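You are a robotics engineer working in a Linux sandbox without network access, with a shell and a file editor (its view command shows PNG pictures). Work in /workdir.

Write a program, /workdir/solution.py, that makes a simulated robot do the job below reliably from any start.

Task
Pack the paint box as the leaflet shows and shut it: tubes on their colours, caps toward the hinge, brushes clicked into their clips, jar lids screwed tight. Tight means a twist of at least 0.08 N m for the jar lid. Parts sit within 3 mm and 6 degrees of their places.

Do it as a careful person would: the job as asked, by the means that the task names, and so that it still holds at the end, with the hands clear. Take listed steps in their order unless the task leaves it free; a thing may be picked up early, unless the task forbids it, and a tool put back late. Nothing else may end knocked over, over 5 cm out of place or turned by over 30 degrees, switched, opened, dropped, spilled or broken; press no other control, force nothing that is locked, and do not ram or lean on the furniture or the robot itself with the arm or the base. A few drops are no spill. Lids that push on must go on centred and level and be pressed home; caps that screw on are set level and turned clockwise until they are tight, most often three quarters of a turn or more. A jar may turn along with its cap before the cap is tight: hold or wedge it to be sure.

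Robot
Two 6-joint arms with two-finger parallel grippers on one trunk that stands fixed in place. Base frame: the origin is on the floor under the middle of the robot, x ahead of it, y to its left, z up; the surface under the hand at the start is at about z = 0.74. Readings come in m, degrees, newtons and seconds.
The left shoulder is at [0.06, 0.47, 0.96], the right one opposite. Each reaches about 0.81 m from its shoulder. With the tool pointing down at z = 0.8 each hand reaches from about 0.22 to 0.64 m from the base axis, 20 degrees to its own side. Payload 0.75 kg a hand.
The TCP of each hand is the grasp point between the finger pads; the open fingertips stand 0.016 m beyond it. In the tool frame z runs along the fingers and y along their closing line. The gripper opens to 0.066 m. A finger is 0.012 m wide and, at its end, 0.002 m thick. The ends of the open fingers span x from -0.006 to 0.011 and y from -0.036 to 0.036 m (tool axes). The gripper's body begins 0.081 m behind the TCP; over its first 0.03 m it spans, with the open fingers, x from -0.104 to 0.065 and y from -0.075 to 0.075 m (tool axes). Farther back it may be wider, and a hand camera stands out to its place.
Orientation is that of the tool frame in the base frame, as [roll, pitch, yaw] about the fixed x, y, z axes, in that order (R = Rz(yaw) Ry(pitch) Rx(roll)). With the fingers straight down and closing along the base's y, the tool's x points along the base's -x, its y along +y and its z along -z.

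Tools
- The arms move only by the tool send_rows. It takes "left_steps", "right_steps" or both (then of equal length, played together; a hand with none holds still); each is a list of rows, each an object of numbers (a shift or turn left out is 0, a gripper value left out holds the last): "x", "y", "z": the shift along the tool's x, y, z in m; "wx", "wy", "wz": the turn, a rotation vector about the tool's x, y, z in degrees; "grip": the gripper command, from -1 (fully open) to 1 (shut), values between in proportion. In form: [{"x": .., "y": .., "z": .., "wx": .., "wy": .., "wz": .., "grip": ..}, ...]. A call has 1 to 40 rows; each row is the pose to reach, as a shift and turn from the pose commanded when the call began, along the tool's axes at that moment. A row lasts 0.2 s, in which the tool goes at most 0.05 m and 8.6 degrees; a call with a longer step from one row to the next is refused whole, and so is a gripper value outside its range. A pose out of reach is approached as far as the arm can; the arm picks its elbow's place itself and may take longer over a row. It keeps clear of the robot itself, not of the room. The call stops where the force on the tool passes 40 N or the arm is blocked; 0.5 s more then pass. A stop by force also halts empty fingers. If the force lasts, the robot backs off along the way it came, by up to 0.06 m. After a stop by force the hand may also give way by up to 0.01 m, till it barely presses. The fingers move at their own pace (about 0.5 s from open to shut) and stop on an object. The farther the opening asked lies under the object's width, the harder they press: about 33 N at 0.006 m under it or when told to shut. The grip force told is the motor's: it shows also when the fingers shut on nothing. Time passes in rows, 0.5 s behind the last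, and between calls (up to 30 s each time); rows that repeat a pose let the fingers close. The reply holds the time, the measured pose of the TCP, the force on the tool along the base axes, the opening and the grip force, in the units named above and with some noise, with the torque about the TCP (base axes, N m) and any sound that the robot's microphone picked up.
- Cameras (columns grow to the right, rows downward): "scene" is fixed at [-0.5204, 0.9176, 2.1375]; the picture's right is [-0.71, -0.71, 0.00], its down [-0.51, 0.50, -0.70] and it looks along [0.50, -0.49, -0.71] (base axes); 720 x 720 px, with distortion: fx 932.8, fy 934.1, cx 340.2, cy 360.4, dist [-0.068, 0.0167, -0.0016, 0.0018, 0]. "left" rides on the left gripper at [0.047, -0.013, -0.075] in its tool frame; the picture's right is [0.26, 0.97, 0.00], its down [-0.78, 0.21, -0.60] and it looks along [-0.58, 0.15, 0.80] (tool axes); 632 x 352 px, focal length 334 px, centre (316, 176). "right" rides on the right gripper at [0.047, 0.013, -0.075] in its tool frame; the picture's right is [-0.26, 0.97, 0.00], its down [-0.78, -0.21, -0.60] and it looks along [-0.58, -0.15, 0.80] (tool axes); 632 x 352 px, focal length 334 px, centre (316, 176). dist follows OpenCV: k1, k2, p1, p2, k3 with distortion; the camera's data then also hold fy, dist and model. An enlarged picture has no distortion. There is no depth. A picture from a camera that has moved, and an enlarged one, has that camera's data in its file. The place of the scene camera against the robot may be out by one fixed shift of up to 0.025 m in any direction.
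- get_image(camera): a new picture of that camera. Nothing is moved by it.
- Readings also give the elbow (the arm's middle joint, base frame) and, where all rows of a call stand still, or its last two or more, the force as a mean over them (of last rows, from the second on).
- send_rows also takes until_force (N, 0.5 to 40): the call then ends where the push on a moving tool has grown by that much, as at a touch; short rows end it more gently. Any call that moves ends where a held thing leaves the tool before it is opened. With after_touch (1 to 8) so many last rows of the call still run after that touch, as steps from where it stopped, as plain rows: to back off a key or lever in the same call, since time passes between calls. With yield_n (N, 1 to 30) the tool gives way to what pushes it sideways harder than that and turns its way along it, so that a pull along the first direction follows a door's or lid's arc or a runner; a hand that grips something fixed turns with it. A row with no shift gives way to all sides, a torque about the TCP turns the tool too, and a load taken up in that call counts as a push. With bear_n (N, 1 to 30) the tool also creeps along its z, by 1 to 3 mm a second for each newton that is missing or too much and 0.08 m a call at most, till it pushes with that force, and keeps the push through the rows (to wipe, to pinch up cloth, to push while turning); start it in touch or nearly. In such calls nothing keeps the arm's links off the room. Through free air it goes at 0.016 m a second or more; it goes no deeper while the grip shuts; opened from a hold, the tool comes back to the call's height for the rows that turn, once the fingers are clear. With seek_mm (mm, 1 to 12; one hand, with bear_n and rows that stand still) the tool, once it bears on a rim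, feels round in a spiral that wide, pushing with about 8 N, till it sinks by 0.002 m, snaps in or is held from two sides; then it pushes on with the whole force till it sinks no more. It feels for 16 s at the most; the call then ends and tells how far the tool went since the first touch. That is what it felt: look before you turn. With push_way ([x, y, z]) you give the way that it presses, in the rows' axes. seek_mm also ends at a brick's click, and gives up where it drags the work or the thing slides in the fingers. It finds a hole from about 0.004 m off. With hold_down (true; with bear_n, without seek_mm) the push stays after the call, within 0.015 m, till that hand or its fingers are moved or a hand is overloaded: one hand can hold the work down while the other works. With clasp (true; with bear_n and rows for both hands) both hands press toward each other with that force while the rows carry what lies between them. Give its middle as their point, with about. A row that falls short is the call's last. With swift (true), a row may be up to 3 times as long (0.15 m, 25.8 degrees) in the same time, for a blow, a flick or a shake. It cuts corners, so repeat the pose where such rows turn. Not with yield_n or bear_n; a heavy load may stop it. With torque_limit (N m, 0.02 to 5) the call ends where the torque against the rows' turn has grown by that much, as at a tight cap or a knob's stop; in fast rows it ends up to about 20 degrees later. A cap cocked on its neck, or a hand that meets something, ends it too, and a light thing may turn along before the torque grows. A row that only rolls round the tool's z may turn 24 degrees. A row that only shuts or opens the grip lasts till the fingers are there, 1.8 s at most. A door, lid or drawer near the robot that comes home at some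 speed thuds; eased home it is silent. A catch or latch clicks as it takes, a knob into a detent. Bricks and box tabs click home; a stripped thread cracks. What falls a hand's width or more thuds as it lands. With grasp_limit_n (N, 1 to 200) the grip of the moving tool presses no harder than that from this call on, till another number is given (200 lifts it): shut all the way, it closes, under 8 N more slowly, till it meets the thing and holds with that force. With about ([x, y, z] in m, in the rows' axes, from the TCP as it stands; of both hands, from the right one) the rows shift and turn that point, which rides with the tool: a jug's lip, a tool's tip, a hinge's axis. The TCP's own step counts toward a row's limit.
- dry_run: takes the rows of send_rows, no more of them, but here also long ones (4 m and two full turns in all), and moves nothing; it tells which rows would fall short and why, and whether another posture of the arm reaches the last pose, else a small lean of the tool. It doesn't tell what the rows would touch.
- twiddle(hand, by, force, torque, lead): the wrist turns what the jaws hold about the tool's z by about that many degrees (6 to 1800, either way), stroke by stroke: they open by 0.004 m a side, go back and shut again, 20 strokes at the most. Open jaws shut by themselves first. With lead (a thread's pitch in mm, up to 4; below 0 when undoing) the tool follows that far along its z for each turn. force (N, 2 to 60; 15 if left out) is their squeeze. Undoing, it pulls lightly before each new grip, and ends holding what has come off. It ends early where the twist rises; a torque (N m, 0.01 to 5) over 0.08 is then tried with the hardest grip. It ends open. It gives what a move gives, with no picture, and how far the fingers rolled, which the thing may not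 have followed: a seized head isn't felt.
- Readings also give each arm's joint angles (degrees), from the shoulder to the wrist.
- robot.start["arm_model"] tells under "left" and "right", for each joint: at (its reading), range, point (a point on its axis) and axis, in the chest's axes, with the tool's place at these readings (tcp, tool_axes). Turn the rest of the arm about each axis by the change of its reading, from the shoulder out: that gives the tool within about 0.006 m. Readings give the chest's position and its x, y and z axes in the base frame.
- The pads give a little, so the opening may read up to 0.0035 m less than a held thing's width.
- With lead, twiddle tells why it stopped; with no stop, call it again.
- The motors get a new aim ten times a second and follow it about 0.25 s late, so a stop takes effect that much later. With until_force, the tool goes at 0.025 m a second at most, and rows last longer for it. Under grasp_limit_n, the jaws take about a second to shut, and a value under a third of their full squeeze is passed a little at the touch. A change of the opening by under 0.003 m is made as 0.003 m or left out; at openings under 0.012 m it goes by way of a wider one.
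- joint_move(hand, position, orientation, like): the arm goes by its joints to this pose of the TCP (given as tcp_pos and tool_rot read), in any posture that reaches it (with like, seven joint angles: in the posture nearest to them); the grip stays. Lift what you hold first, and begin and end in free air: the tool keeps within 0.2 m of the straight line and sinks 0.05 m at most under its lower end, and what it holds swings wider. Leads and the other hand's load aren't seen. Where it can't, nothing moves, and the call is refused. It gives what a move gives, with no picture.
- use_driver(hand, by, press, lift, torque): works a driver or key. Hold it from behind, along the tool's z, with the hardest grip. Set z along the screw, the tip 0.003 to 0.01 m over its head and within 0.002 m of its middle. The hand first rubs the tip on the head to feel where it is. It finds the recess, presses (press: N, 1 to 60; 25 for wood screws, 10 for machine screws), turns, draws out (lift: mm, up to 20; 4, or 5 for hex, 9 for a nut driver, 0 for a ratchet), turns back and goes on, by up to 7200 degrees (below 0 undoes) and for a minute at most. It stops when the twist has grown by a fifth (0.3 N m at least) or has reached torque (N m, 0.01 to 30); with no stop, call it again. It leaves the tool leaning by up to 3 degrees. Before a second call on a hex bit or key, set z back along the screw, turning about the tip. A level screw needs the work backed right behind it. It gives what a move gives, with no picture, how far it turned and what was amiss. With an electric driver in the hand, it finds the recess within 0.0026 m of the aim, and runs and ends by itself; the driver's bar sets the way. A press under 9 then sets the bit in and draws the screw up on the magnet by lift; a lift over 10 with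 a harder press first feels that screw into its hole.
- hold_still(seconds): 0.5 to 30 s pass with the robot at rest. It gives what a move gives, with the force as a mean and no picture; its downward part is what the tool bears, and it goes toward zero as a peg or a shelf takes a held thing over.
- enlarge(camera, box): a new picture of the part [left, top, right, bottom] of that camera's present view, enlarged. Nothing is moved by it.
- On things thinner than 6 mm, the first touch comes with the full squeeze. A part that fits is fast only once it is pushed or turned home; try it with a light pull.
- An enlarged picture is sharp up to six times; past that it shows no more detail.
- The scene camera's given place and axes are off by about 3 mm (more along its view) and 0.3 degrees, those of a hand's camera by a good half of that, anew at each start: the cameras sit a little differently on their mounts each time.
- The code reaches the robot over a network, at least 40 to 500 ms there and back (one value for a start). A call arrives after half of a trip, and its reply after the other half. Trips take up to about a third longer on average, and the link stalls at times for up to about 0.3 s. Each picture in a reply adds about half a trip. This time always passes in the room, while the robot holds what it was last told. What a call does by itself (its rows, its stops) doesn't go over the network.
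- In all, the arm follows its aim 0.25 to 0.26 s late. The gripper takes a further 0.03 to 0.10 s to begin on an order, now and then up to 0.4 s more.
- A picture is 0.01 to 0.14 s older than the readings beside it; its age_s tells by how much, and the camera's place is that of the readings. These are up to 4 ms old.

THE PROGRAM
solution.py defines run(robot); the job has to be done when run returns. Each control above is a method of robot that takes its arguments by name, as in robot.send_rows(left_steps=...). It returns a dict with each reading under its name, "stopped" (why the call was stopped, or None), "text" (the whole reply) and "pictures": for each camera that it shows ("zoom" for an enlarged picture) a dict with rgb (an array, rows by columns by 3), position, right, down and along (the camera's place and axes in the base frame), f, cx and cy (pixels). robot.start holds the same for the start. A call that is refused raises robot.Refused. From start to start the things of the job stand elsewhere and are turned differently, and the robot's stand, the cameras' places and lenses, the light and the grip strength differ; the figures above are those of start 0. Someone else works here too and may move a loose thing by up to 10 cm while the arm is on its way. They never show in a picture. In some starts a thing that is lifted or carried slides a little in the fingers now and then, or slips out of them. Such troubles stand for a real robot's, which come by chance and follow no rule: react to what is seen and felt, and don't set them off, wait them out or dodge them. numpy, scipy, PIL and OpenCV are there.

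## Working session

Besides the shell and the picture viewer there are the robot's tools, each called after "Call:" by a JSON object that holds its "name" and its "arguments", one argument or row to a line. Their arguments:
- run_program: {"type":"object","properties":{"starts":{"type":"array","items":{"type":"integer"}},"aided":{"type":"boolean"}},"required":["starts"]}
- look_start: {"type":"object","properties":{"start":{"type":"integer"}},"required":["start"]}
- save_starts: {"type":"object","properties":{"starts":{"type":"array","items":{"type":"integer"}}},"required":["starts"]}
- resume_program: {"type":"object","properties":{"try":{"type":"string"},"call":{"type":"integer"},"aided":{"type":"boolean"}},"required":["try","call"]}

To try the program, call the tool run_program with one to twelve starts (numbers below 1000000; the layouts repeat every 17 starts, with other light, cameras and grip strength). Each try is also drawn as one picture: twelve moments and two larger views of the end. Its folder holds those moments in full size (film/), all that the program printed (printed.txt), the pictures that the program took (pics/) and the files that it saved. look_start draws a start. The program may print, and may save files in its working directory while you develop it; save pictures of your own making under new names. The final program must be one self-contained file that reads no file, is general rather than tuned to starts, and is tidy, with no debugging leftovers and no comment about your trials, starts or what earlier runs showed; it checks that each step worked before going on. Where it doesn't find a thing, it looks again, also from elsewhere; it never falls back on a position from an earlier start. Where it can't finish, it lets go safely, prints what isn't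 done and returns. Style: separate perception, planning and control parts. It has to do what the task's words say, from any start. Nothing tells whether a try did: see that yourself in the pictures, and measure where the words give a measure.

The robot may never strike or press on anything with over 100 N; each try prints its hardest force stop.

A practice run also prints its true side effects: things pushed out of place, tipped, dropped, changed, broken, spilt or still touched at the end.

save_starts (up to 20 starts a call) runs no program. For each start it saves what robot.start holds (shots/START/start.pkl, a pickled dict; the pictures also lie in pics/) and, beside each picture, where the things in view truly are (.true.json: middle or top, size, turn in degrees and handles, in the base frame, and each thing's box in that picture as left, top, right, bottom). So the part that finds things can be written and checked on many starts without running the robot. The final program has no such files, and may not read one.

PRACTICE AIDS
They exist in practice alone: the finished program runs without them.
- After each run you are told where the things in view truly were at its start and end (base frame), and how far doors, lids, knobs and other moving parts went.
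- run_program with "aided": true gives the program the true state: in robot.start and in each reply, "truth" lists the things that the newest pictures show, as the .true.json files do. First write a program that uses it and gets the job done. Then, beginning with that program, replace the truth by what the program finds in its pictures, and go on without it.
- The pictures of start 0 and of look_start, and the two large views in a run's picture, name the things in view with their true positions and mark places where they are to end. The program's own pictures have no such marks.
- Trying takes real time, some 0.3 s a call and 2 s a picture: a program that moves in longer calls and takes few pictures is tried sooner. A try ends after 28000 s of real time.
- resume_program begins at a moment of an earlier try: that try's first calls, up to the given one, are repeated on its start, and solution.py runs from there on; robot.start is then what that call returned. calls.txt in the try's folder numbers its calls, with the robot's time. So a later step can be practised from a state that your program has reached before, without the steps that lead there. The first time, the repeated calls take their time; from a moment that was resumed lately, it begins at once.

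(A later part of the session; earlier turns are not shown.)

```bash
cd /workdir && ls -R runs/003_start13; cat runs/003_start13/calls.txt; cut -c1-900 runs/003_start13/printed.txt | head -90; python3 -c "
import json
for s in range(17):
  for c in ('scene','left','right'):
    for t in json.load(open(f'shots/{s}/pics/000_{c}.true.json'))['things']:
        if 'yaw' not in t: print(s,c,t)
"
```

```text
runs/003_start13:
calls.txt
film
film.png
pics
printed.txt
solution.py

runs/003_start13/film:
00_0s.png
01_0s.png
02_0s.png
03_0s.png
04_0s.png
05_0s.png
06_3s.png
07_3s.png
08_3s.png
09_3s.png
10_3s.png
11_3s.png

runs/003_start13/pics:
000_left.json
000_left.png
000_right.json
000_right.png
000_scene.json
000_scene.png
001_zoom.json
001_zoom.png
002_zoom.json
002_zoom.png
003_zoom.json
003_zoom.png
004_zoom.json
004_zoom.png
005_zoom.json
005_zoom.png
006_zoom.json
006_zoom.png
007_zoom.json
007_zoom.png
011_left.json
011_left.png
1 0.1 s enlarge
2 0.3 s enlarge
3 0.4 s enlarge
4 0.6 s enlarge
5 0.7 s enlarge
6 0.8 s enlarge
7 1.0 s enlarge
8 1.9 s send_rows
9 1.9 s dry_run
10 3.1 s hold_still
11 3.2 s get_image
['Refused', 'start']
dict_keys(['stopped', 'text', 'time', 'left_tcp_pos', 'left_tool_rot', 'left_contact_force', 'left_wrist_torque', 'left_grip_width', 'left_finger_force', 'left_joint angles', 'left_elbow', 'right_tcp_pos', 'right_tool_rot', 'right_contact_force', 'right_wrist_torque', 'right_grip_width', 'right_finger_force', 'right_joint angles', 'right_elbow', 'chest position', 'chest axes', 'truth', 'pictures', 'arm_model'])
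[{'name': 'paint box', 'centre': [0.413, 0.006, 0.758], 'size': [0.296, 0.243, 0.036], 'yaw': -89.0, 'tilt': 0, 'foot_top_z': [0.74, 0.776]}, {'name': 'white paint tube', 'centre': [0.367, 0.29, 0.749], 'size': [0.027, 0.098, 0.019], 'yaw': 102.0, 'tilt': 0, 'foot_top_z': [0.74, 0.759]}, {'name': 'yellow paint tube', 'centre': [0.272, 0.49, 0.749], 'size': [0.027, 0.098, 0.019], 'yaw': -59.0, 'tilt': 0, 'foot_top_z': [0.74, 0.759]}, {'name': 'orange paint tube', 'centre': [0.504, 0.395, 0.749], 'size': [0.027, 0.098, 0.019], 'yaw': 123.0, 'tilt': 0, 'foot_top_z': [0.74, 0.759]}, {'name': 'red paint tube', 'centre': [0.265, 0.23, 0.749], 'size': [0.027, 0.098, 0.019], 'yaw': -160.0, 'tilt': 0, 'foot_top_z': [0.74, 0.759]}, {'name': 'purple paint tube', 'centre': [0.398, 0.429, 0.749], 'size': [0.027, 0.098, 0.019], 'yaw': -14.0, 'tilt': 0, 'foot_top_z': [0.74, 0.759]}, {'name': 'blue pain
2.59 times; it has an f, cx and cy of its own
{'position': array([-0.1585, -0.5651,  1.6222]), 'right': array([ 0.5751, -0.8181,  0.    ]), 'down': array([-0.5968, -0.4196, -0.6839]), 'along': array([ 0.5595,  0.3933, -0.7296]), 'f': 1911.3, 'cx': 397.3, 'cy': 288.8, 'age_s': 0.086, 'rgb': (720, 720, 3)}
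{'position': array([0.3415, 0.1417, 1.0588]), 'right': array([-0.2548,  0.9669,  0.0113]), 'down': array([0.7814, 0.1989, 0.5915]), 'along': array([ 0.5697,  0.1595, -0.8063]), 'f': 783.0, 'cx': 588.2, 'cy': 295.7, 'age_s': 0.022, 'rgb': (352, 632, 3)}
2.35 times; it has an f, cx and cy of its own
time: 1.9
left_tcp_pos: [0.3875, 0.1562, 0.9968]
left_tool_rot: [178.9, -1.0, 180.0]
left_contact_force: [-4.9, 4.9, -5.6]
left_wrist_torque: [-0.17, -0.16, 0.0]
left_grip_width: 0.066
left_finger_force: 0.0
left_joint angles: [43.8, 20.3, 0.0, 74.3, -0.1, 86.9, 43.7]
left_elbow: [0.1762, 0.359, 1.2211]
right_tcp_pos: [0.3923, -0.2511, 0.9925]
right_tool_rot: [-179.7, -0.4, -179.9]
right_contact_force: [-1.5, -0.1, -0.7]
right_wrist_torque: [0.05, -0.12, 0.02]
right_grip_width: 0.066
right_finger_force: 0.2
right_joint angles: [33.4, 8.8, 0.0, 91.8, 0.0, 80.0, 33.3]
right_elbow: [0.1471, -0.4121, 1.247]
left joints allow a turn about the tool's z of: [210.0, -130.0]
chest position: [0.0002, 0.0002, 0.9602]
chest axes: [[1.0, 0.0, 0.0], [0.0, 1.0, 0.0], [0.0, 0.0, 1.0]] dict_keys(['stopped', 'text', 'time', 'left_tcp_pos', 'left_tool_rot', 'left_contact_force', 'left_wrist_torque', 'left_grip_width', 'left_finger_force', 'left_joint angles', 'left_elbow', 'right_tcp_pos', 'right_tool_rot', 'right_contact_force', 'right_wrist_torque', 'right_grip_width', 'right_finger_force', 'right_joint angles', 'right_elbow', "left joints allow a turn about the tool's z of", 'chest position', 'chest axes', 'truth', 'pictures']) dict_keys([])
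[{'name': 'paint box', 'centre': [0.413, 0.006, 0.758], 'size': [0.296, 0.243, 0.036], 'yaw': -89.0, 'tilt': 0, 'foot_top_z': [0.74, 0.776]}, {'name': 'white paint tube', 'centre': [0.367, 0.29, 0.749], 'size': [0.027, 0.098, 0.019], 'yaw': 102.0, 'tilt': 0, 'foot_top_z': [0.74, 0.759]}, {'name': 'yellow paint tube', 'centre': [0.272, 0.49, 0.749], 'size': [0.027, 0.098, 0.019], 'yaw': -59.0, 'tilt': 0, 'foot_top_z': [0.74, 0.759]}, {'name': 'orange paint tube', 'centre': [0.504, 0.395, 0.749], 'size': [0.027, 0.098, 0.019], 'yaw': 123.0, 'tilt': 0, 'foot_top_z': [0.74, 0.759]}, {'name': 'red paint tube', 'centre': [0.265, 0.23, 0.749], 'size': [0.027, 0.098, 0.019], 'yaw': -160.0, 'tilt': 0, 'foot_top_z': [0.74, 0.759]}, {'name': 'purple paint tube', 'centre': [0.398, 0.429, 0.749], 'size': [0.027, 0.098, 0.019], 'yaw': -14.0, 'tilt': 0, 'foot_top_z': [0.74, 0.759]}, {'name': 'blue pain
{'stopped': None, 'text': 'left hand would fall short: row 2 (row 2: the arm is stretched; short by 0.484 m and 0.0 degrees; no clear posture reaches the last pose from here)', 'left hand would fall short': 'row 2 (row 2: the arm is stretched; short by 0.484 m and 0.0 degrees; no clear posture reaches the last pose from here)', 'truth': [{'name': 'paint box', 'centre': [0.413, 0.006, 0.758], 'size': [0.296, 0.243, 0.036], 'yaw': -89.0, 'tilt': 0, 'foot_top_z': [0.74, 0.776]}, {'name': 'white paint tube', 'centre': [0.367, 0.29, 0.749], 'size': [0.027, 0.098, 0.019], 'yaw': 102.0, 'tilt': 0, 'foot_top_z': [0.74, 0.759]}, {'name': 'yellow paint tube', 'centre': [0.272, 0.49, 0.749], 'size': [0.027, 0.098, 0.019], 'yaw': -59.0, 'tilt': 0, 'foot_top_z': [0.74, 0.759]}, {'name': 'orange paint tube', 'centre': [0.504, 0.395, 0.749], 'size': [0.027, 0.098, 0.019], 'yaw': 123.0, 'tilt': 0, 'foot
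time: 3.1
left_tcp_pos: [0.3879, 0.1557, 0.9981]
left_tool_rot: [178.9, -1.0, 179.9]
left_contact_force: [-4.2, 5.6, -4.9]
left_mean force: [-4.44, 5.18, -5.26]
left_wrist_torque: [-0.2, -0.15, -0.02]
left_grip_width: 0.066
left_finger_force: 0.1
left_joint angles: [43.8, 20.3, 0.0, 74.1, -0.1, 87.1, 43.7]
left_elbow: [0.1752, 0.359, 1.221]
right_tcp_pos: [0.3923, -0.2511, 0.9926]
right_tool_rot: [-179.7, -0.4, -179.9]
right_contact_force: [-2.1, -0.8, -0.1]
right_mean force: [-0.92, -0.52, -0.72]
right_wrist_torque: [0.03, -0.11, 0.03]
right_grip_width: 0.066
right_finger_force: 0.0
right_joint angles: [33.4, 8.8, 0.0, 91.8, 0.0, 80.0, 33.3]
right_elbow: [0.1471, -0.4121, 1.247]
chest position: [0.0002, 0.0002, 0.9602]
chest axes: [[1.0, 0.0, 0.0], [0.0, 1.0, 0.0], [0.0, 0.0, 1.0]] dict_keys(['stopped', 'text', 'time', 'left_tcp_pos', 'left_tool_rot', 'left_contact_force', 'left_mean force', 'left_wrist_torque', 'left_grip_width', 'left_finger_force', 'left_joint angles', 'left_elbow', 'right_tcp_pos', 'right_tool_rot', 'right_contact_force', 'right_mean force', 'right_wrist_torque', 'right_grip_width', 'right_finger_force', 'right_joint angles', 'right_elbow', 'chest position', 'chest axes', 'truth', 'pictures']) dict_keys([])
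taken dict_keys(['stopped', 'text', 'taken', 'truth', 'pictures']) dict_keys(['left'])
6 scene {'name': 'paint box lid', 'centre': [0.357, -0.047, 0.879], 'handles': [[0.331, -0.047, 0.994]], 'moves': 'turns', 'axis': [0.02, -1.0, 0.0], 'pivot': [0.404, -0.046, 0.776], 'now': 105.0, 'shut_open': [0.0, 105.0], 'box': [125, 266, 303, 432]}
6 left {'name': 'paint box lid', 'centre': [0.357, -0.047, 0.879], 'handles': [[0.331, -0.047, 0.994]], 'moves': 'turns', 'axis': [0.02, -1.0, 0.0], 'pivot': [0.404, -0.046, 0.776], 'now': 105.0, 'shut_open': [0.0, 105.0], 'box': [0, 32, 351, 159]}
6 right {'name': 'paint box lid', 'centre': [0.357, -0.047, 0.879], 'handles': [[0.331, -0.047, 0.994]], 'moves': 'turns', 'axis': [0.02, -1.0, 0.0], 'pivot': [0.404, -0.046, 0.776], 'now': 105.0, 'shut_open': [0.0, 105.0]}
```

```bash
cd /workdir && python3 -c "
import cv2,numpy as np
ims=[cv2.imread(f'runs/003_start13/pics/00{i}_zoom.png') for i in (2,3,4,5)]
cv2.imwrite('tmp/a.png',np.vstack([np.hstack(ims[:2]),np.hstack(ims[2:])]))"
```

```text
(no output)
```

View /workdir/tmp/a.png

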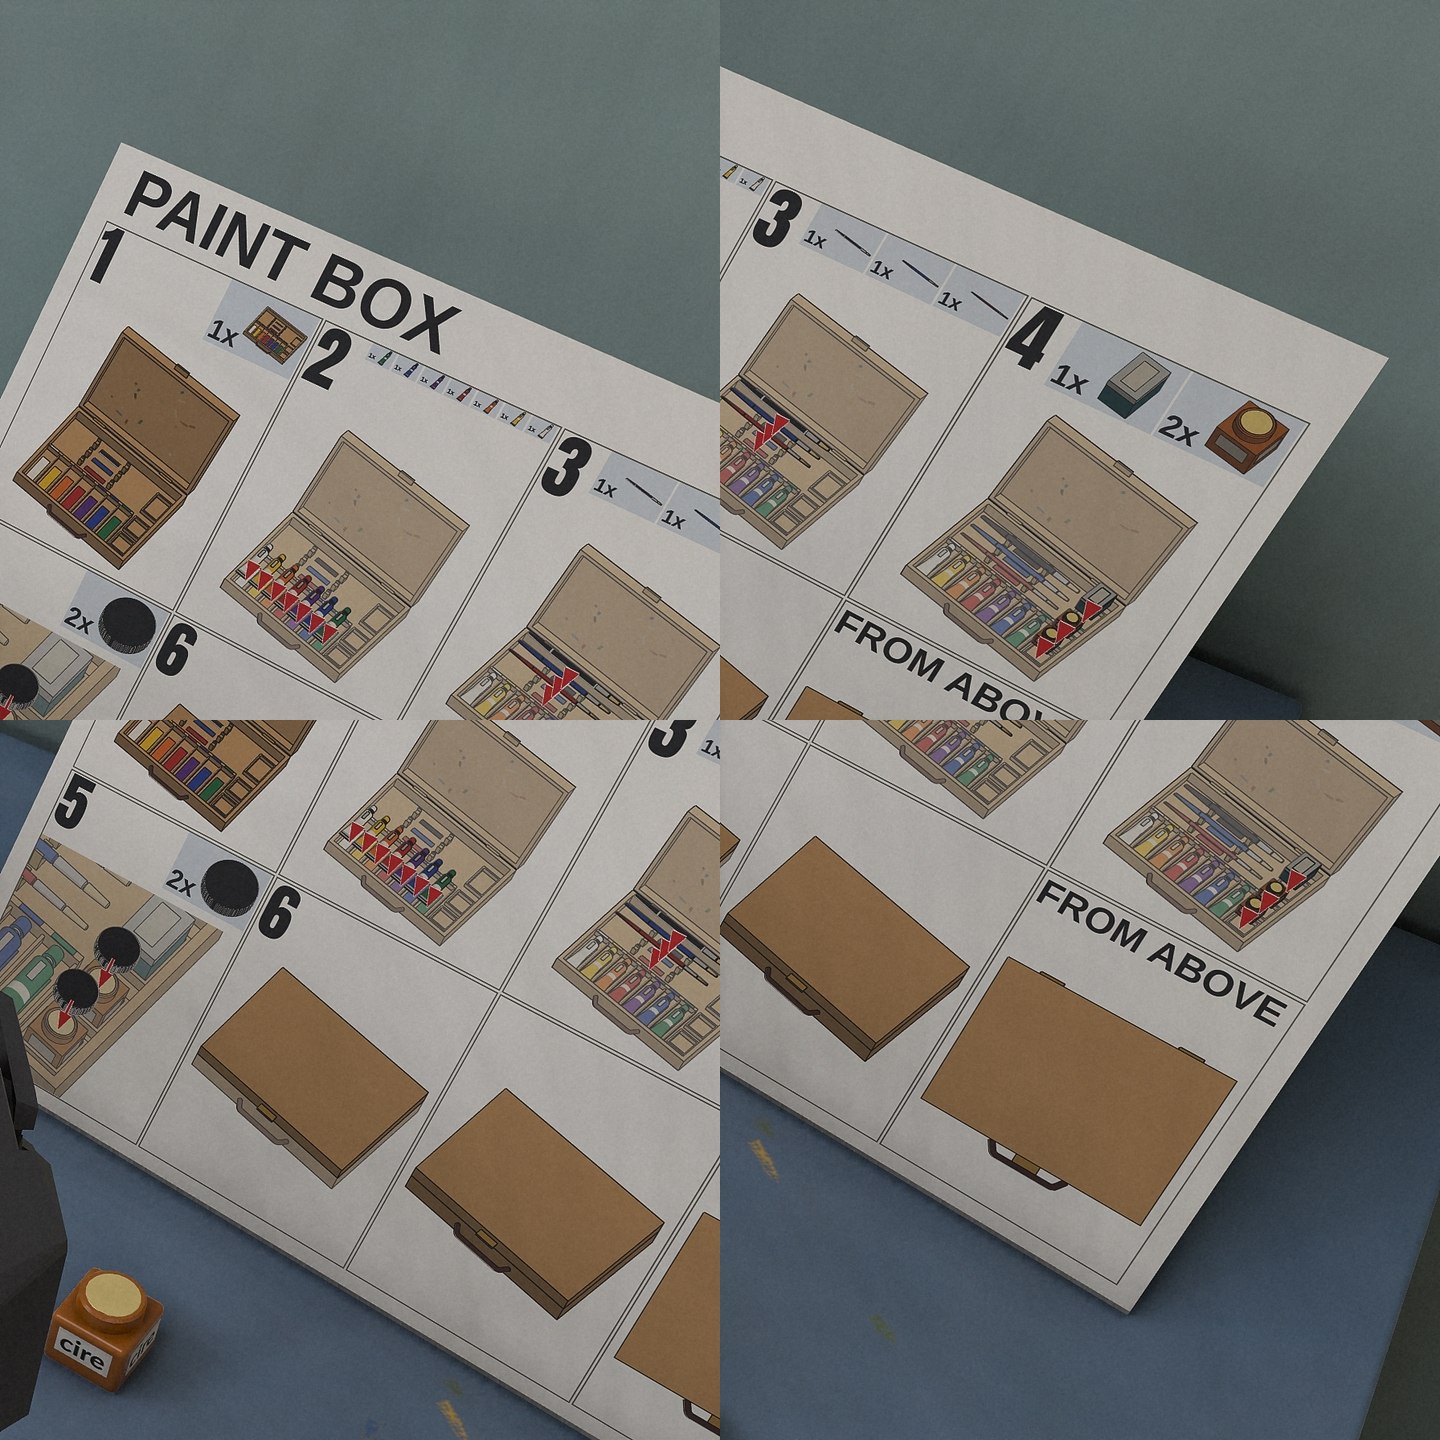

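View /workdir/runs/003_start13/pics/006_zoom.png

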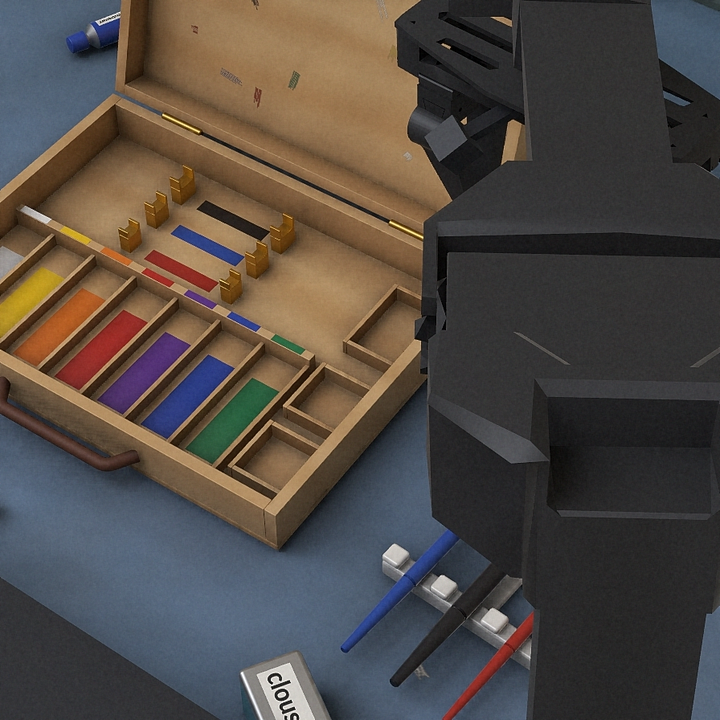

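View /workdir/runs/003_start13/film.png

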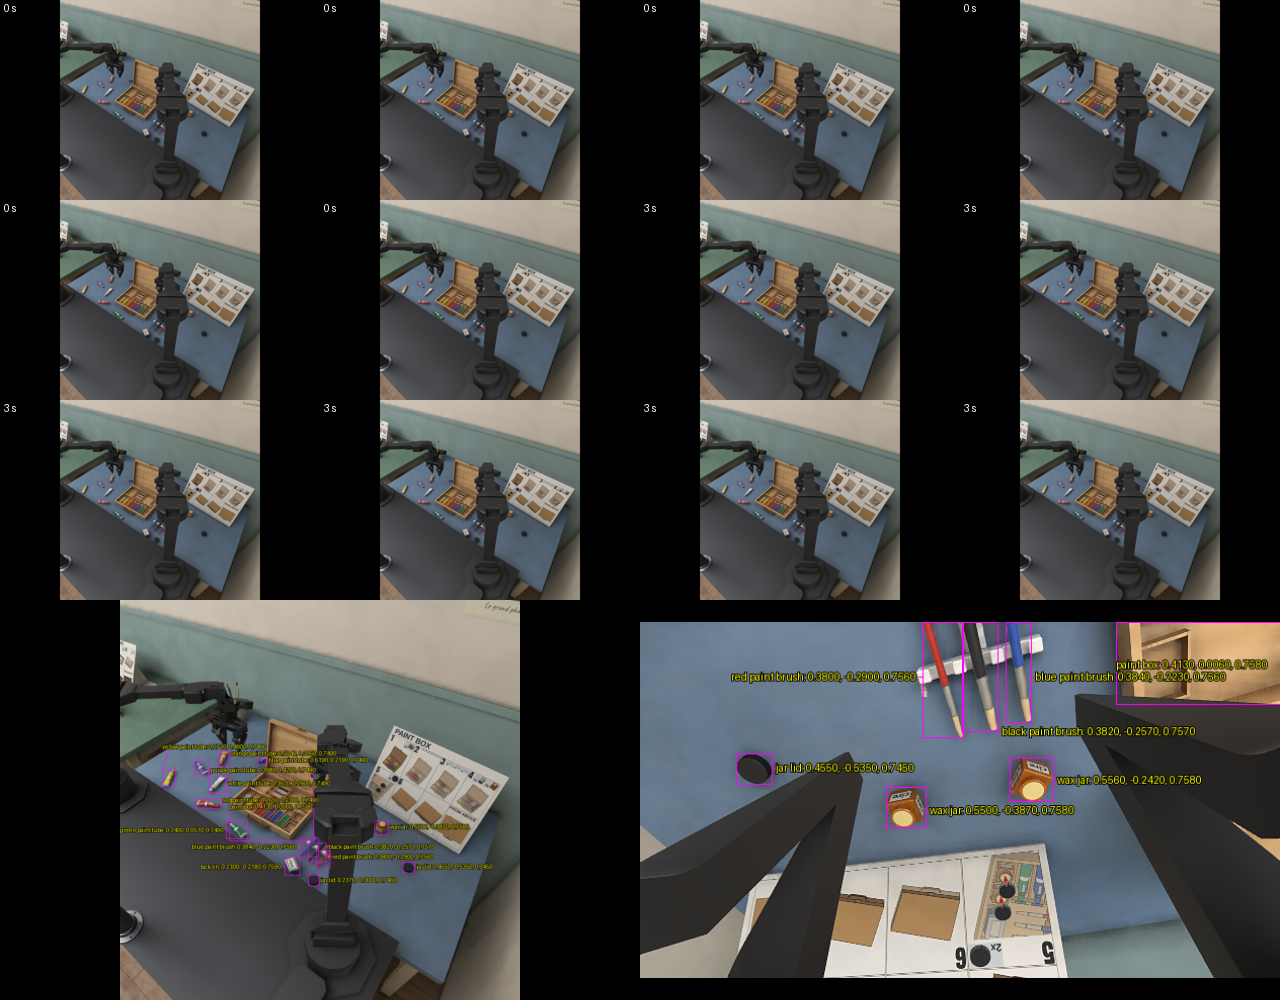

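```bash
cd /workdir && mkdir -p dev
cat > dev/lib0.py <<'EOF'
import numpy as np, cv2, pickle, math, time, os, sys
from scipy.spatial.transform import Rotation as Rot
np.set_printoptions(precision=4, suppress=True, linewidth=160)
DOWN=np.diag([-1.,1,-1])
def Rz(d): return Rot.from_euler('z',d,degrees=True).as_matrix()
def rv(v): return Rot.from_rotvec(v,degrees=True).as_matrix()
def torv(R): return Rot.from_matrix(R).as_rotvec(degrees=True)
def rpy(v): return Rot.from_euler('xyz',v,degrees=True).as_matrix()
def torpy(R): return Rot.from_matrix(R).as_euler('xyz',degrees=True)
class Bot:
    def __init__(s,robot):
        s.r=robot; s.last=robot.start; s.log=[]; s.n=0
        s.cmd={h:[np.array(robot.start[h+'_tcp_pos']),rpy(robot.start[h+'_tool_rot'])] for h in('left','right')}
        for h in s.cmd:
            if abs(torv(s.cmd[h][1]@DOWN.T)).max()<1.5: s.cmd[h][1]=DOWN.copy()
    def call(s,name,tag=None,**k):
        r=getattr(s.r,name)(**k); s.n+=1
        if 'left_tcp_pos' in r: s.last=r
        e={kk:v for kk,v in r.items() if kk!='pictures'}
        e['pics']={c:{kk:v for kk,v in p.items() if kk!='rgb'} for c,p in r.get('pictures',{}).items()}
        s.log.append(dict(n=s.n,name=name,args=k,reply=e,tag=tag,state={kk:v for kk,v in s.last.items() if kk not in('pictures','truth')},cmd={h:[a.copy() for a in c] for h,c in s.cmd.items()}))
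        return r
    def pose(s,h): return np.array(s.last[h+'_tcp_pos']),rpy(s.last[h+'_tool_rot'])
    def go(s,h,p,R=None,grip=None,step=0.03,astep=7,hold=1,quiet=False,**k):
        p0,R0=s.cmd[h]; p=np.array(p,float); R=R0 if R is None else R
        d=R0.T@(p-p0); w=torv(R0.T@R)
        n=max(1,math.ceil(np.linalg.norm(d)/step),math.ceil(np.linalg.norm(w)/astep))
        if n+hold>40:
            s.go(h,(p+p0)/2,R0@rv(w/2),grip,step,astep,0,True,**k); return s.go(h,p,R,grip,step,astep,hold,quiet,**k)
        rows=[]
        for i in list(range(1,n+1))+[n]*hold:
            row=dict(zip(('x','y','z','wx','wy','wz'),map(float,np.r_[d,w]*i/n)))
            if grip is not None: row['grip']=grip
            rows.append(row)
        s.cmd[h]=[p,R]
        r=s.call('send_rows',**{h+'_steps':rows},**k)
        pm,Rm=s.pose(h)
        if not quiet: print(s.n,h,'cmd',p,'err mm',((pm-p)*1000).round(1),'rot',torv(Rm@R.T).round(1),'F',r[h+'_contact_force'],'T',r[h+'_wrist_torque'],'w',r[h+'_grip_width'],r[h+'_finger_force'],r['stopped'],s.extra(r))
        return r
    def extra(s,r):
        return [l for l in r['text'].split('\n') if not l.startswith(('left_','right_','chest','time','left joints','right joints'))]
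    def jm(s,h,p,R,**k):
        s.cmd[h]=[np.array(p,float),R]
        r=s.call('joint_move',hand=h,position=list(map(float,p)),orientation=list(map(float,torpy(R))),**k)
        pm,Rm=s.pose(h); print(s.n,h,'jm',np.array(p),'err mm',((pm-p)*1000).round(1),'rot',torv(Rm@R.T).round(1),r[h+'_joint angles'],r['stopped'],s.extra(r))
        return r
    def pic(s,c,tag=None): return s.call('get_image',tag=tag,camera=c)['pictures'][c]
    def zoom(s,c,box,tag=None): return s.call('enlarge',tag=tag,camera=c,box=[int(round(b)) for b in box])['pictures']['zoom']
    def save(s): pickle.dump(s.log,open('log.pkl','wb'))
def proj(c,P):
    P=np.atleast_2d(P)-c['position']; z=P@c['along']; x=P@c['right']/z; y=P@c['down']/z
    if 'dist' in c:
        k1,k2,p1,p2,k3=c['dist']; r2=x*x+y*y; g=1+k1*r2+k2*r2*r2+k3*r2**3
        x,y=x*g+2*p1*x*y+p2*(r2+2*x*x),y*g+p1*(r2+2*y*y)+2*p2*x*y
    return np.c_[c['f']*x+c['cx'],c.get('fy',c['f'])*y+c['cy']]
def truth(r,name): return [t for t in r['truth'] if t['name']==name]
EOF
cat > dev/mk.sh <<'EOF'
#!/bin/bash
cat "$@" > /workdir/solution.py
EOF
chmod +x dev/mk.sh
cat > dev/e1.py <<'EOF'
def run(robot):
    b=Bot(robot); print(os.getcwd(), os.path.exists('/workdir/dev'))
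    box=truth(robot.start,'paint box')[0]; c=np.array(box['centre']); Rb=Rz(box['yaw'])
    b.go('left',[0.25,0.55,1.1],Rz(60)@DOWN)
    b.go('right',[0.25,-0.55,1.1],Rz(-60)@DOWN)
    p=b.pic('scene')
    for off,half in (([0,0,0.05],0.25),([-0.075,-0.05,0],0),([0.075,-0.05,0],0),([-0.075,0.07,0],0),([0.075,0.07,0],0),([0,0.15,0.16],0.17)):
        u=proj(p,c+Rb@np.array(off))[0]; h=max(60,half*p['f']/np.linalg.norm(c-p['position']))
        b.zoom('scene',[u[0]-h,u[1]-h,u[0]+h,u[1]+h])
    b.save()
EOF
dev/mk.sh dev/lib0.py dev/e1.py
```

```text
(no output)
```

Call:
{"name": "run_program", "arguments": {
  "starts": [1,13,8,4],
  "aided": true
}}

```text
start 1: the program ran to its end; ended at 9 s after 9 calls; force stops 0; side effects: none; picture: runs/004_start1/film.png
truly, at the start (base frame, m): paint box middle [0.458, -0.034, 0.758], turned -91.0 degrees; white paint tube middle [0.454, 0.2, 0.749], turned 114.0 degrees; yellow paint tube middle [0.374, 0.326, 0.749], turned -65.0 degrees; orange paint tube middle [0.65, 0.211, 0.749], turned -82.0 degrees; red paint tube middle [0.31, 0.172, 0.749], turned 110.0 degrees; purple paint tube middle [0.266, 0.345, 0.749], turned -173.0 degrees; blue paint tube middle [0.565, 0.317, 0.749], turned 6.0 degrees; green paint tube middle [0.413, 0.438, 0.749], turned 150.0 degrees; wax jar middle [0.521, -0.437, 0.758], turned -165.0 degrees; wax jar middle [0.636, -0.438, 0.758], turned -164.0 degrees; tack tin middle [0.628, -0.279, 0.759], turned 94.0 degrees; red paint brush middle [0.359, -0.293, 0.756], turned 2.0 degrees; blue paint brush middle [0.357, -0.226, 0.756], turned 2.0 degrees; black paint brush middle [0.358, -0.26, 0.757], turned 2.0 degrees; jar lid middle [0.57, -0.34, 0.745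], turned -37.0 degrees; jar lid middle [0.385, -0.472, 0.745], turned -45.0 degrees
truly, at the end (base frame, m): paint box middle [0.458, -0.034, 0.758], turned -91.0 degrees; white paint tube middle [0.454, 0.2, 0.749], turned 114.0 degrees; yellow paint tube middle [0.374, 0.326, 0.749], turned -65.0 degrees; orange paint tube middle [0.65, 0.211, 0.749], turned -82.0 degrees; red paint tube middle [0.31, 0.172, 0.749], turned 110.0 degrees; purple paint tube middle [0.266, 0.345, 0.749], turned -173.0 degrees; blue paint tube middle [0.565, 0.317, 0.749], turned 6.0 degrees; green paint tube middle [0.413, 0.438, 0.749], turned 150.0 degrees; wax jar middle [0.521, -0.437, 0.758], turned -165.0 degrees; wax jar middle [0.636, -0.438, 0.758], turned -164.0 degrees; tack tin middle [0.628, -0.279, 0.759], turned 94.0 degrees; red paint brush middle [0.359, -0.293, 0.756], turned 2.0 degrees; blue paint brush middle [0.357, -0.226, 0.756], turned 2.0 degrees; black paint brush middle [0.358, -0.26, 0.757], turned 2.0 degrees; jar lid middle [0.57, -0.34, 0.745], turned -37.0 degrees; jar lid middle [0.385, -0.472, 0.745], turned -45.0 degrees
/workdir/runs/004_start1 True
1 left cmd [0.25 0.55 1.1 ] err mm [-2.2 -1.2  4.1] rot [-0.6  0.1 -0.1] F [-3.8, -2.9, -6.0] T [0.17, -0.2, 0.06] w 0.0659 0.0 None []
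2 right cmd [ 0.25 -0.55  1.1 ] err mm [-1.4 -0.6 -0.2] rot [ 0.5  0.2 -0. ] F [-4.7, 4.0, -8.2] T [-0.15, -0.26, -0.04] w 0.0659 0.1 None []

start 13: the program ran to its end; ended at 8 s after 9 calls; force stops 0; side effects: none; picture: runs/004_start13/film.png
truly, at the start (base frame, m): paint box middle [0.413, 0.006, 0.758], turned -89.0 degrees; white paint tube middle [0.367, 0.29, 0.749], turned 102.0 degrees; yellow paint tube middle [0.272, 0.49, 0.749], turned -59.0 degrees; orange paint tube middle [0.504, 0.395, 0.749], turned 123.0 degrees; red paint tube middle [0.265, 0.23, 0.749], turned -160.0 degrees; purple paint tube middle [0.398, 0.429, 0.749], turned -14.0 degrees; blue paint tube middle [0.619, 0.219, 0.749], turned 68.0 degrees; green paint tube middle [0.24, 0.051, 0.749], turned -6.0 degrees; wax jar middle [0.55, -0.387, 0.758], turned -94.0 degrees; wax jar middle [0.556, -0.242, 0.758], turned 142.0 degrees; tack tin middle [0.23, -0.218, 0.759], turned 148.0 degrees; red paint brush middle [0.38, -0.29, 0.756], turned -4.0 degrees; blue paint brush middle [0.384, -0.223, 0.756], turned -4.0 degrees; black paint brush middle [0.382, -0.257, 0.757], turned -4.0 degrees; jar lid middle [0.237, -0.3, 0.745], turned -121.0 degrees; jar lid middle [0.455, -0.535, 0.745], turned 85.0 degrees
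truly, at the end (base frame, m): paint box middle [0.413, 0.006, 0.758], turned -89.0 degrees; white paint tube middle [0.367, 0.29, 0.749], turned 102.0 degrees; yellow paint tube middle [0.272, 0.49, 0.749], turned -59.0 degrees; orange paint tube middle [0.504, 0.395, 0.749], turned 123.0 degrees; red paint tube middle [0.265, 0.23, 0.749], turned -160.0 degrees; purple paint tube middle [0.398, 0.429, 0.749], turned -14.0 degrees; blue paint tube middle [0.619, 0.219, 0.749], turned 68.0 degrees; green paint tube middle [0.24, 0.051, 0.749], turned -6.0 degrees; wax jar middle [0.556, -0.242, 0.758], turned 142.0 degrees; tack tin middle [0.23, -0.218, 0.759], turned 148.0 degrees; red paint brush middle [0.38, -0.29, 0.756], turned -4.0 degrees; blue paint brush middle [0.384, -0.223, 0.756], turned -4.0 degrees; black paint brush middle [0.382, -0.257, 0.757], turned -4.0 degrees; jar lid middle [0.237, -0.3, 0.745], turned -121.0 degrees; jar lid middle [0.455, -0.535, 0.745], turned 85.0 degrees
/workdir/runs/004_start13 True
1 left cmd [0.25 0.55 1.1 ] err mm [ 1.5 -2.3 -1. ] rot [-0.7  1.1  0.1] F [0.5, -0.4, -6.7] T [0.17, -0.26, 0.04] w 0.066 0.0 None []
2 right cmd [ 0.25 -0.55  1.1 ] err mm [-0.4 -2.8 -3.8] rot [1.  1.2 0. ] F [2.0, 0.5, -6.4] T [-0.18, -0.22, 0.0] w 0.066 0.0 None []

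start 8: the program ran to its end; ended at 8 s after 9 calls; force stops 0; side effects: none; picture: runs/004_start8/film.png
truly, at the start (base frame, m): paint box middle [0.58, -0.046, 0.758], turned 88.0 degrees; white paint tube middle [0.722, 0.221, 0.749], turned -164.0 degrees; yellow paint tube middle [0.61, 0.17, 0.749], turned 74.0 degrees; orange paint tube middle [0.534, 0.252, 0.749], turned 105.0 degrees; red paint tube middle [0.461, 0.178, 0.749], turned -67.0 degrees; purple paint tube middle [0.411, 0.293, 0.749], turned 21.0 degrees; blue paint tube middle [0.618, 0.398, 0.749], turned 66.0 degrees; green paint tube middle [0.401, 0.509, 0.749], turned 5.0 degrees; wax jar middle [0.557, -0.399, 0.758], turned 11.0 degrees; wax jar middle [0.563, -0.577, 0.758], turned 100.0 degrees; tack tin middle [0.657, -0.386, 0.759], turned 111.0 degrees; red paint brush middle [0.522, -0.332, 0.756], turned -1.0 degrees; blue paint brush middle [0.524, -0.265, 0.756], turned -1.0 degrees; black paint brush middle [0.523, -0.299, 0.757], turned -1.0 degrees; jar lid middle [0.506, -0.481, 0.745], turned 149.0 degrees; jar lid middle [0.403, -0.544, 0.745], turned 32.0 degrees
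truly, at the end (base frame, m): paint box middle [0.58, -0.046, 0.758], turned 88.0 degrees; white paint tube middle [0.722, 0.221, 0.749], turned -164.0 degrees; yellow paint tube middle [0.61, 0.17, 0.749], turned 74.0 degrees; orange paint tube middle [0.534, 0.252, 0.749], turned 105.0 degrees; red paint tube middle [0.461, 0.178, 0.749], turned -67.0 degrees; purple paint tube middle [0.411, 0.293, 0.749], turned 21.0 degrees; blue paint tube middle [0.618, 0.398, 0.749], turned 66.0 degrees; green paint tube middle [0.401, 0.509, 0.749], turned 5.0 degrees; wax jar middle [0.557, -0.399, 0.758], turned 11.0 degrees; wax jar middle [0.563, -0.577, 0.758], turned 100.0 degrees; tack tin middle [0.657, -0.386, 0.759], turned 111.0 degrees; red paint brush middle [0.522, -0.332, 0.756], turned -1.0 degrees; blue paint brush middle [0.524, -0.265, 0.756], turned -1.0 degrees; black paint brush middle [0.523, -0.299, 0.757], turned -1.0 degrees; jar lid middle [0.506, -0.481, 0.745], turned 149.0 degrees; jar lid middle [0.403, -0.544, 0.745], turned 32.0 degrees
/workdir/runs/004_start8 True
1 left cmd [0.25 0.55 1.1 ] err mm [-2.3  0.5  3.8] rot [-0.7  0.3 -0.1] F [-4.7, -2.6, -6.7] T [0.15, -0.28, 0.04] w 0.0659 0.2 None []
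2 right cmd [ 0.25 -0.55  1.1 ] err mm [1.3 0.6 1.5] rot [ 0.5  0.9 -0.1] F [2.6, 0.0, -2.9] T [-0.08, -0.27, 0.01] w 0.0659 0.1 None []

start 4: the program ran to its end; ended at 10 s after 9 calls; force stops 0; side effects: none; picture: runs/004_start4/film.png
truly, at the start (base frame, m): paint box middle [0.488, -0.078, 0.758], turned -82.0 degrees; white paint tube middle [0.229, -0.098, 0.749], turned -180.0 degrees; yellow paint tube middle [0.599, 0.217, 0.749], turned 34.0 degrees; orange paint tube middle [0.359, 0.414, 0.749], turned 138.0 degrees; red paint tube middle [0.511, 0.308, 0.749], turned 72.0 degrees; purple paint tube middle [0.31, 0.299, 0.749], turned 10.0 degrees; blue paint tube middle [0.437, 0.246, 0.749], turned -96.0 degrees; green paint tube middle [0.311, 0.205, 0.749], turned 107.0 degrees; wax jar middle [0.275, -0.214, 0.758], turned -125.0 degrees; wax jar middle [0.332, -0.528, 0.758], turned 18.0 degrees; tack tin middle [0.532, -0.324, 0.759], turned -134.0 degrees; red paint brush middle [0.364, -0.364, 0.756], turned -11.0 degrees; blue paint brush middle [0.376, -0.298, 0.756], turned -11.0 degrees; black paint brush middle [0.37, -0.331, 0.757], turned -11.0 degrees; jar lid middle [0.393, -0.443, 0.745], turned 143.0 degrees; jar lid middle [0.327, -0.457, 0.745], turned 82.0 degrees
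truly, at the end (base frame, m): paint box middle [0.488, -0.078, 0.758], turned -82.0 degrees; white paint tube middle [0.229, -0.098, 0.749], turned -180.0 degrees; yellow paint tube middle [0.599, 0.217, 0.749], turned 34.0 degrees; orange paint tube middle [0.359, 0.414, 0.749], turned 138.0 degrees; red paint tube middle [0.511, 0.308, 0.749], turned 72.0 degrees; purple paint tube middle [0.31, 0.299, 0.749], turned 10.0 degrees; blue paint tube middle [0.437, 0.246, 0.749], turned -96.0 degrees; green paint tube middle [0.311, 0.205, 0.749], turned 107.0 degrees; wax jar middle [0.275, -0.214, 0.758], turned -125.0 degrees; wax jar middle [0.332, -0.528, 0.758], turned 18.0 degrees; tack tin middle [0.532, -0.324, 0.759], turned -134.0 degrees; red paint brush middle [0.364, -0.364, 0.756], turned -11.0 degrees; blue paint brush middle [0.376, -0.298, 0.756], turned -11.0 degrees; black paint brush middle [0.37, -0.331, 0.757], turned -11.0 degrees; jar lid middle [0.393, -0.443, 0.745], turned 143.0 degrees; jar lid middle [0.327, -0.457, 0.745], turned 82.0 degrees
/workdir/runs/004_start4 True
1 left cmd [0.25 0.55 1.1 ] err mm [-1.2 -0.2  2.9] rot [-0.6 -0.1  0. ] F [-3.8, -2.7, -6.9] T [0.07, -0.25, 0.0] w 0.0659 0.0 None []
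2 right cmd [ 0.25 -0.55  1.1 ] err mm [ 1.7 -1.3 -2. ] rot [0.6 1.1 0.4] F [1.7, 0.1, -6.9] T [-0.12, -0.19, 0.03] w 0.0659 0.1 None []
```

```bash
ls /workdir/runs/*
```

```text
/workdir/runs/002_start1:
pics

/workdir/runs/003_start13:
calls.txt
film
film.png
pics
printed.txt
solution.py

/workdir/runs/004_start1:
calls.txt
film
film.png
log.pkl
pics
printed.txt
solution.py

/workdir/runs/004_start13:
calls.txt
film
film.png
log.pkl
pics
printed.txt
solution.py

/workdir/runs/004_start4:
calls.txt
film
film.png
log.pkl
pics
printed.txt
solution.py

/workdir/runs/004_start8:
calls.txt
film
film.png
log.pkl
pics
printed.txt
solution.py
```

```bash
cd /workdir && cat > dev/mont.py <<'EOF'
import sys,cv2,numpy as np
def mont(ims,cols,out,w=None,names=None):
    ims=[cv2.imread(i) if isinstance(i,str) else i for i in ims]
    if w: ims=[cv2.resize(i,(w,int(i.shape[0]*w/i.shape[1])),interpolation=cv2.INTER_AREA) for i in ims]
    H=max(i.shape[0] for i in ims);W=max(i.shape[1] for i in ims)
    rows=-(-len(ims)//cols); m=np.zeros((rows*H,cols*W,3),np.uint8)
    for k,i in enumerate(ims):
        y,x=k//cols*H,k%cols*W; m[y:y+i.shape[0],x:x+i.shape[1]]=i
        if names: cv2.putText(m,names[k],(x+3,y+14),0,0.45,(0,255,255),1)
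    cv2.imwrite(out,m)
if __name__=='__main__':
    cols=int(sys.argv[1]); w=int(sys.argv[2])
    mont(sys.argv[3:],cols,'/workdir/tmp/a.png',w,[a.split('/')[-1][:-4] for a in sys.argv[3:]])
EOF
python3 dev/mont.py 2 0 runs/004_start1/pics/00[5678]_zoom.png
```

```text
(no output)
```

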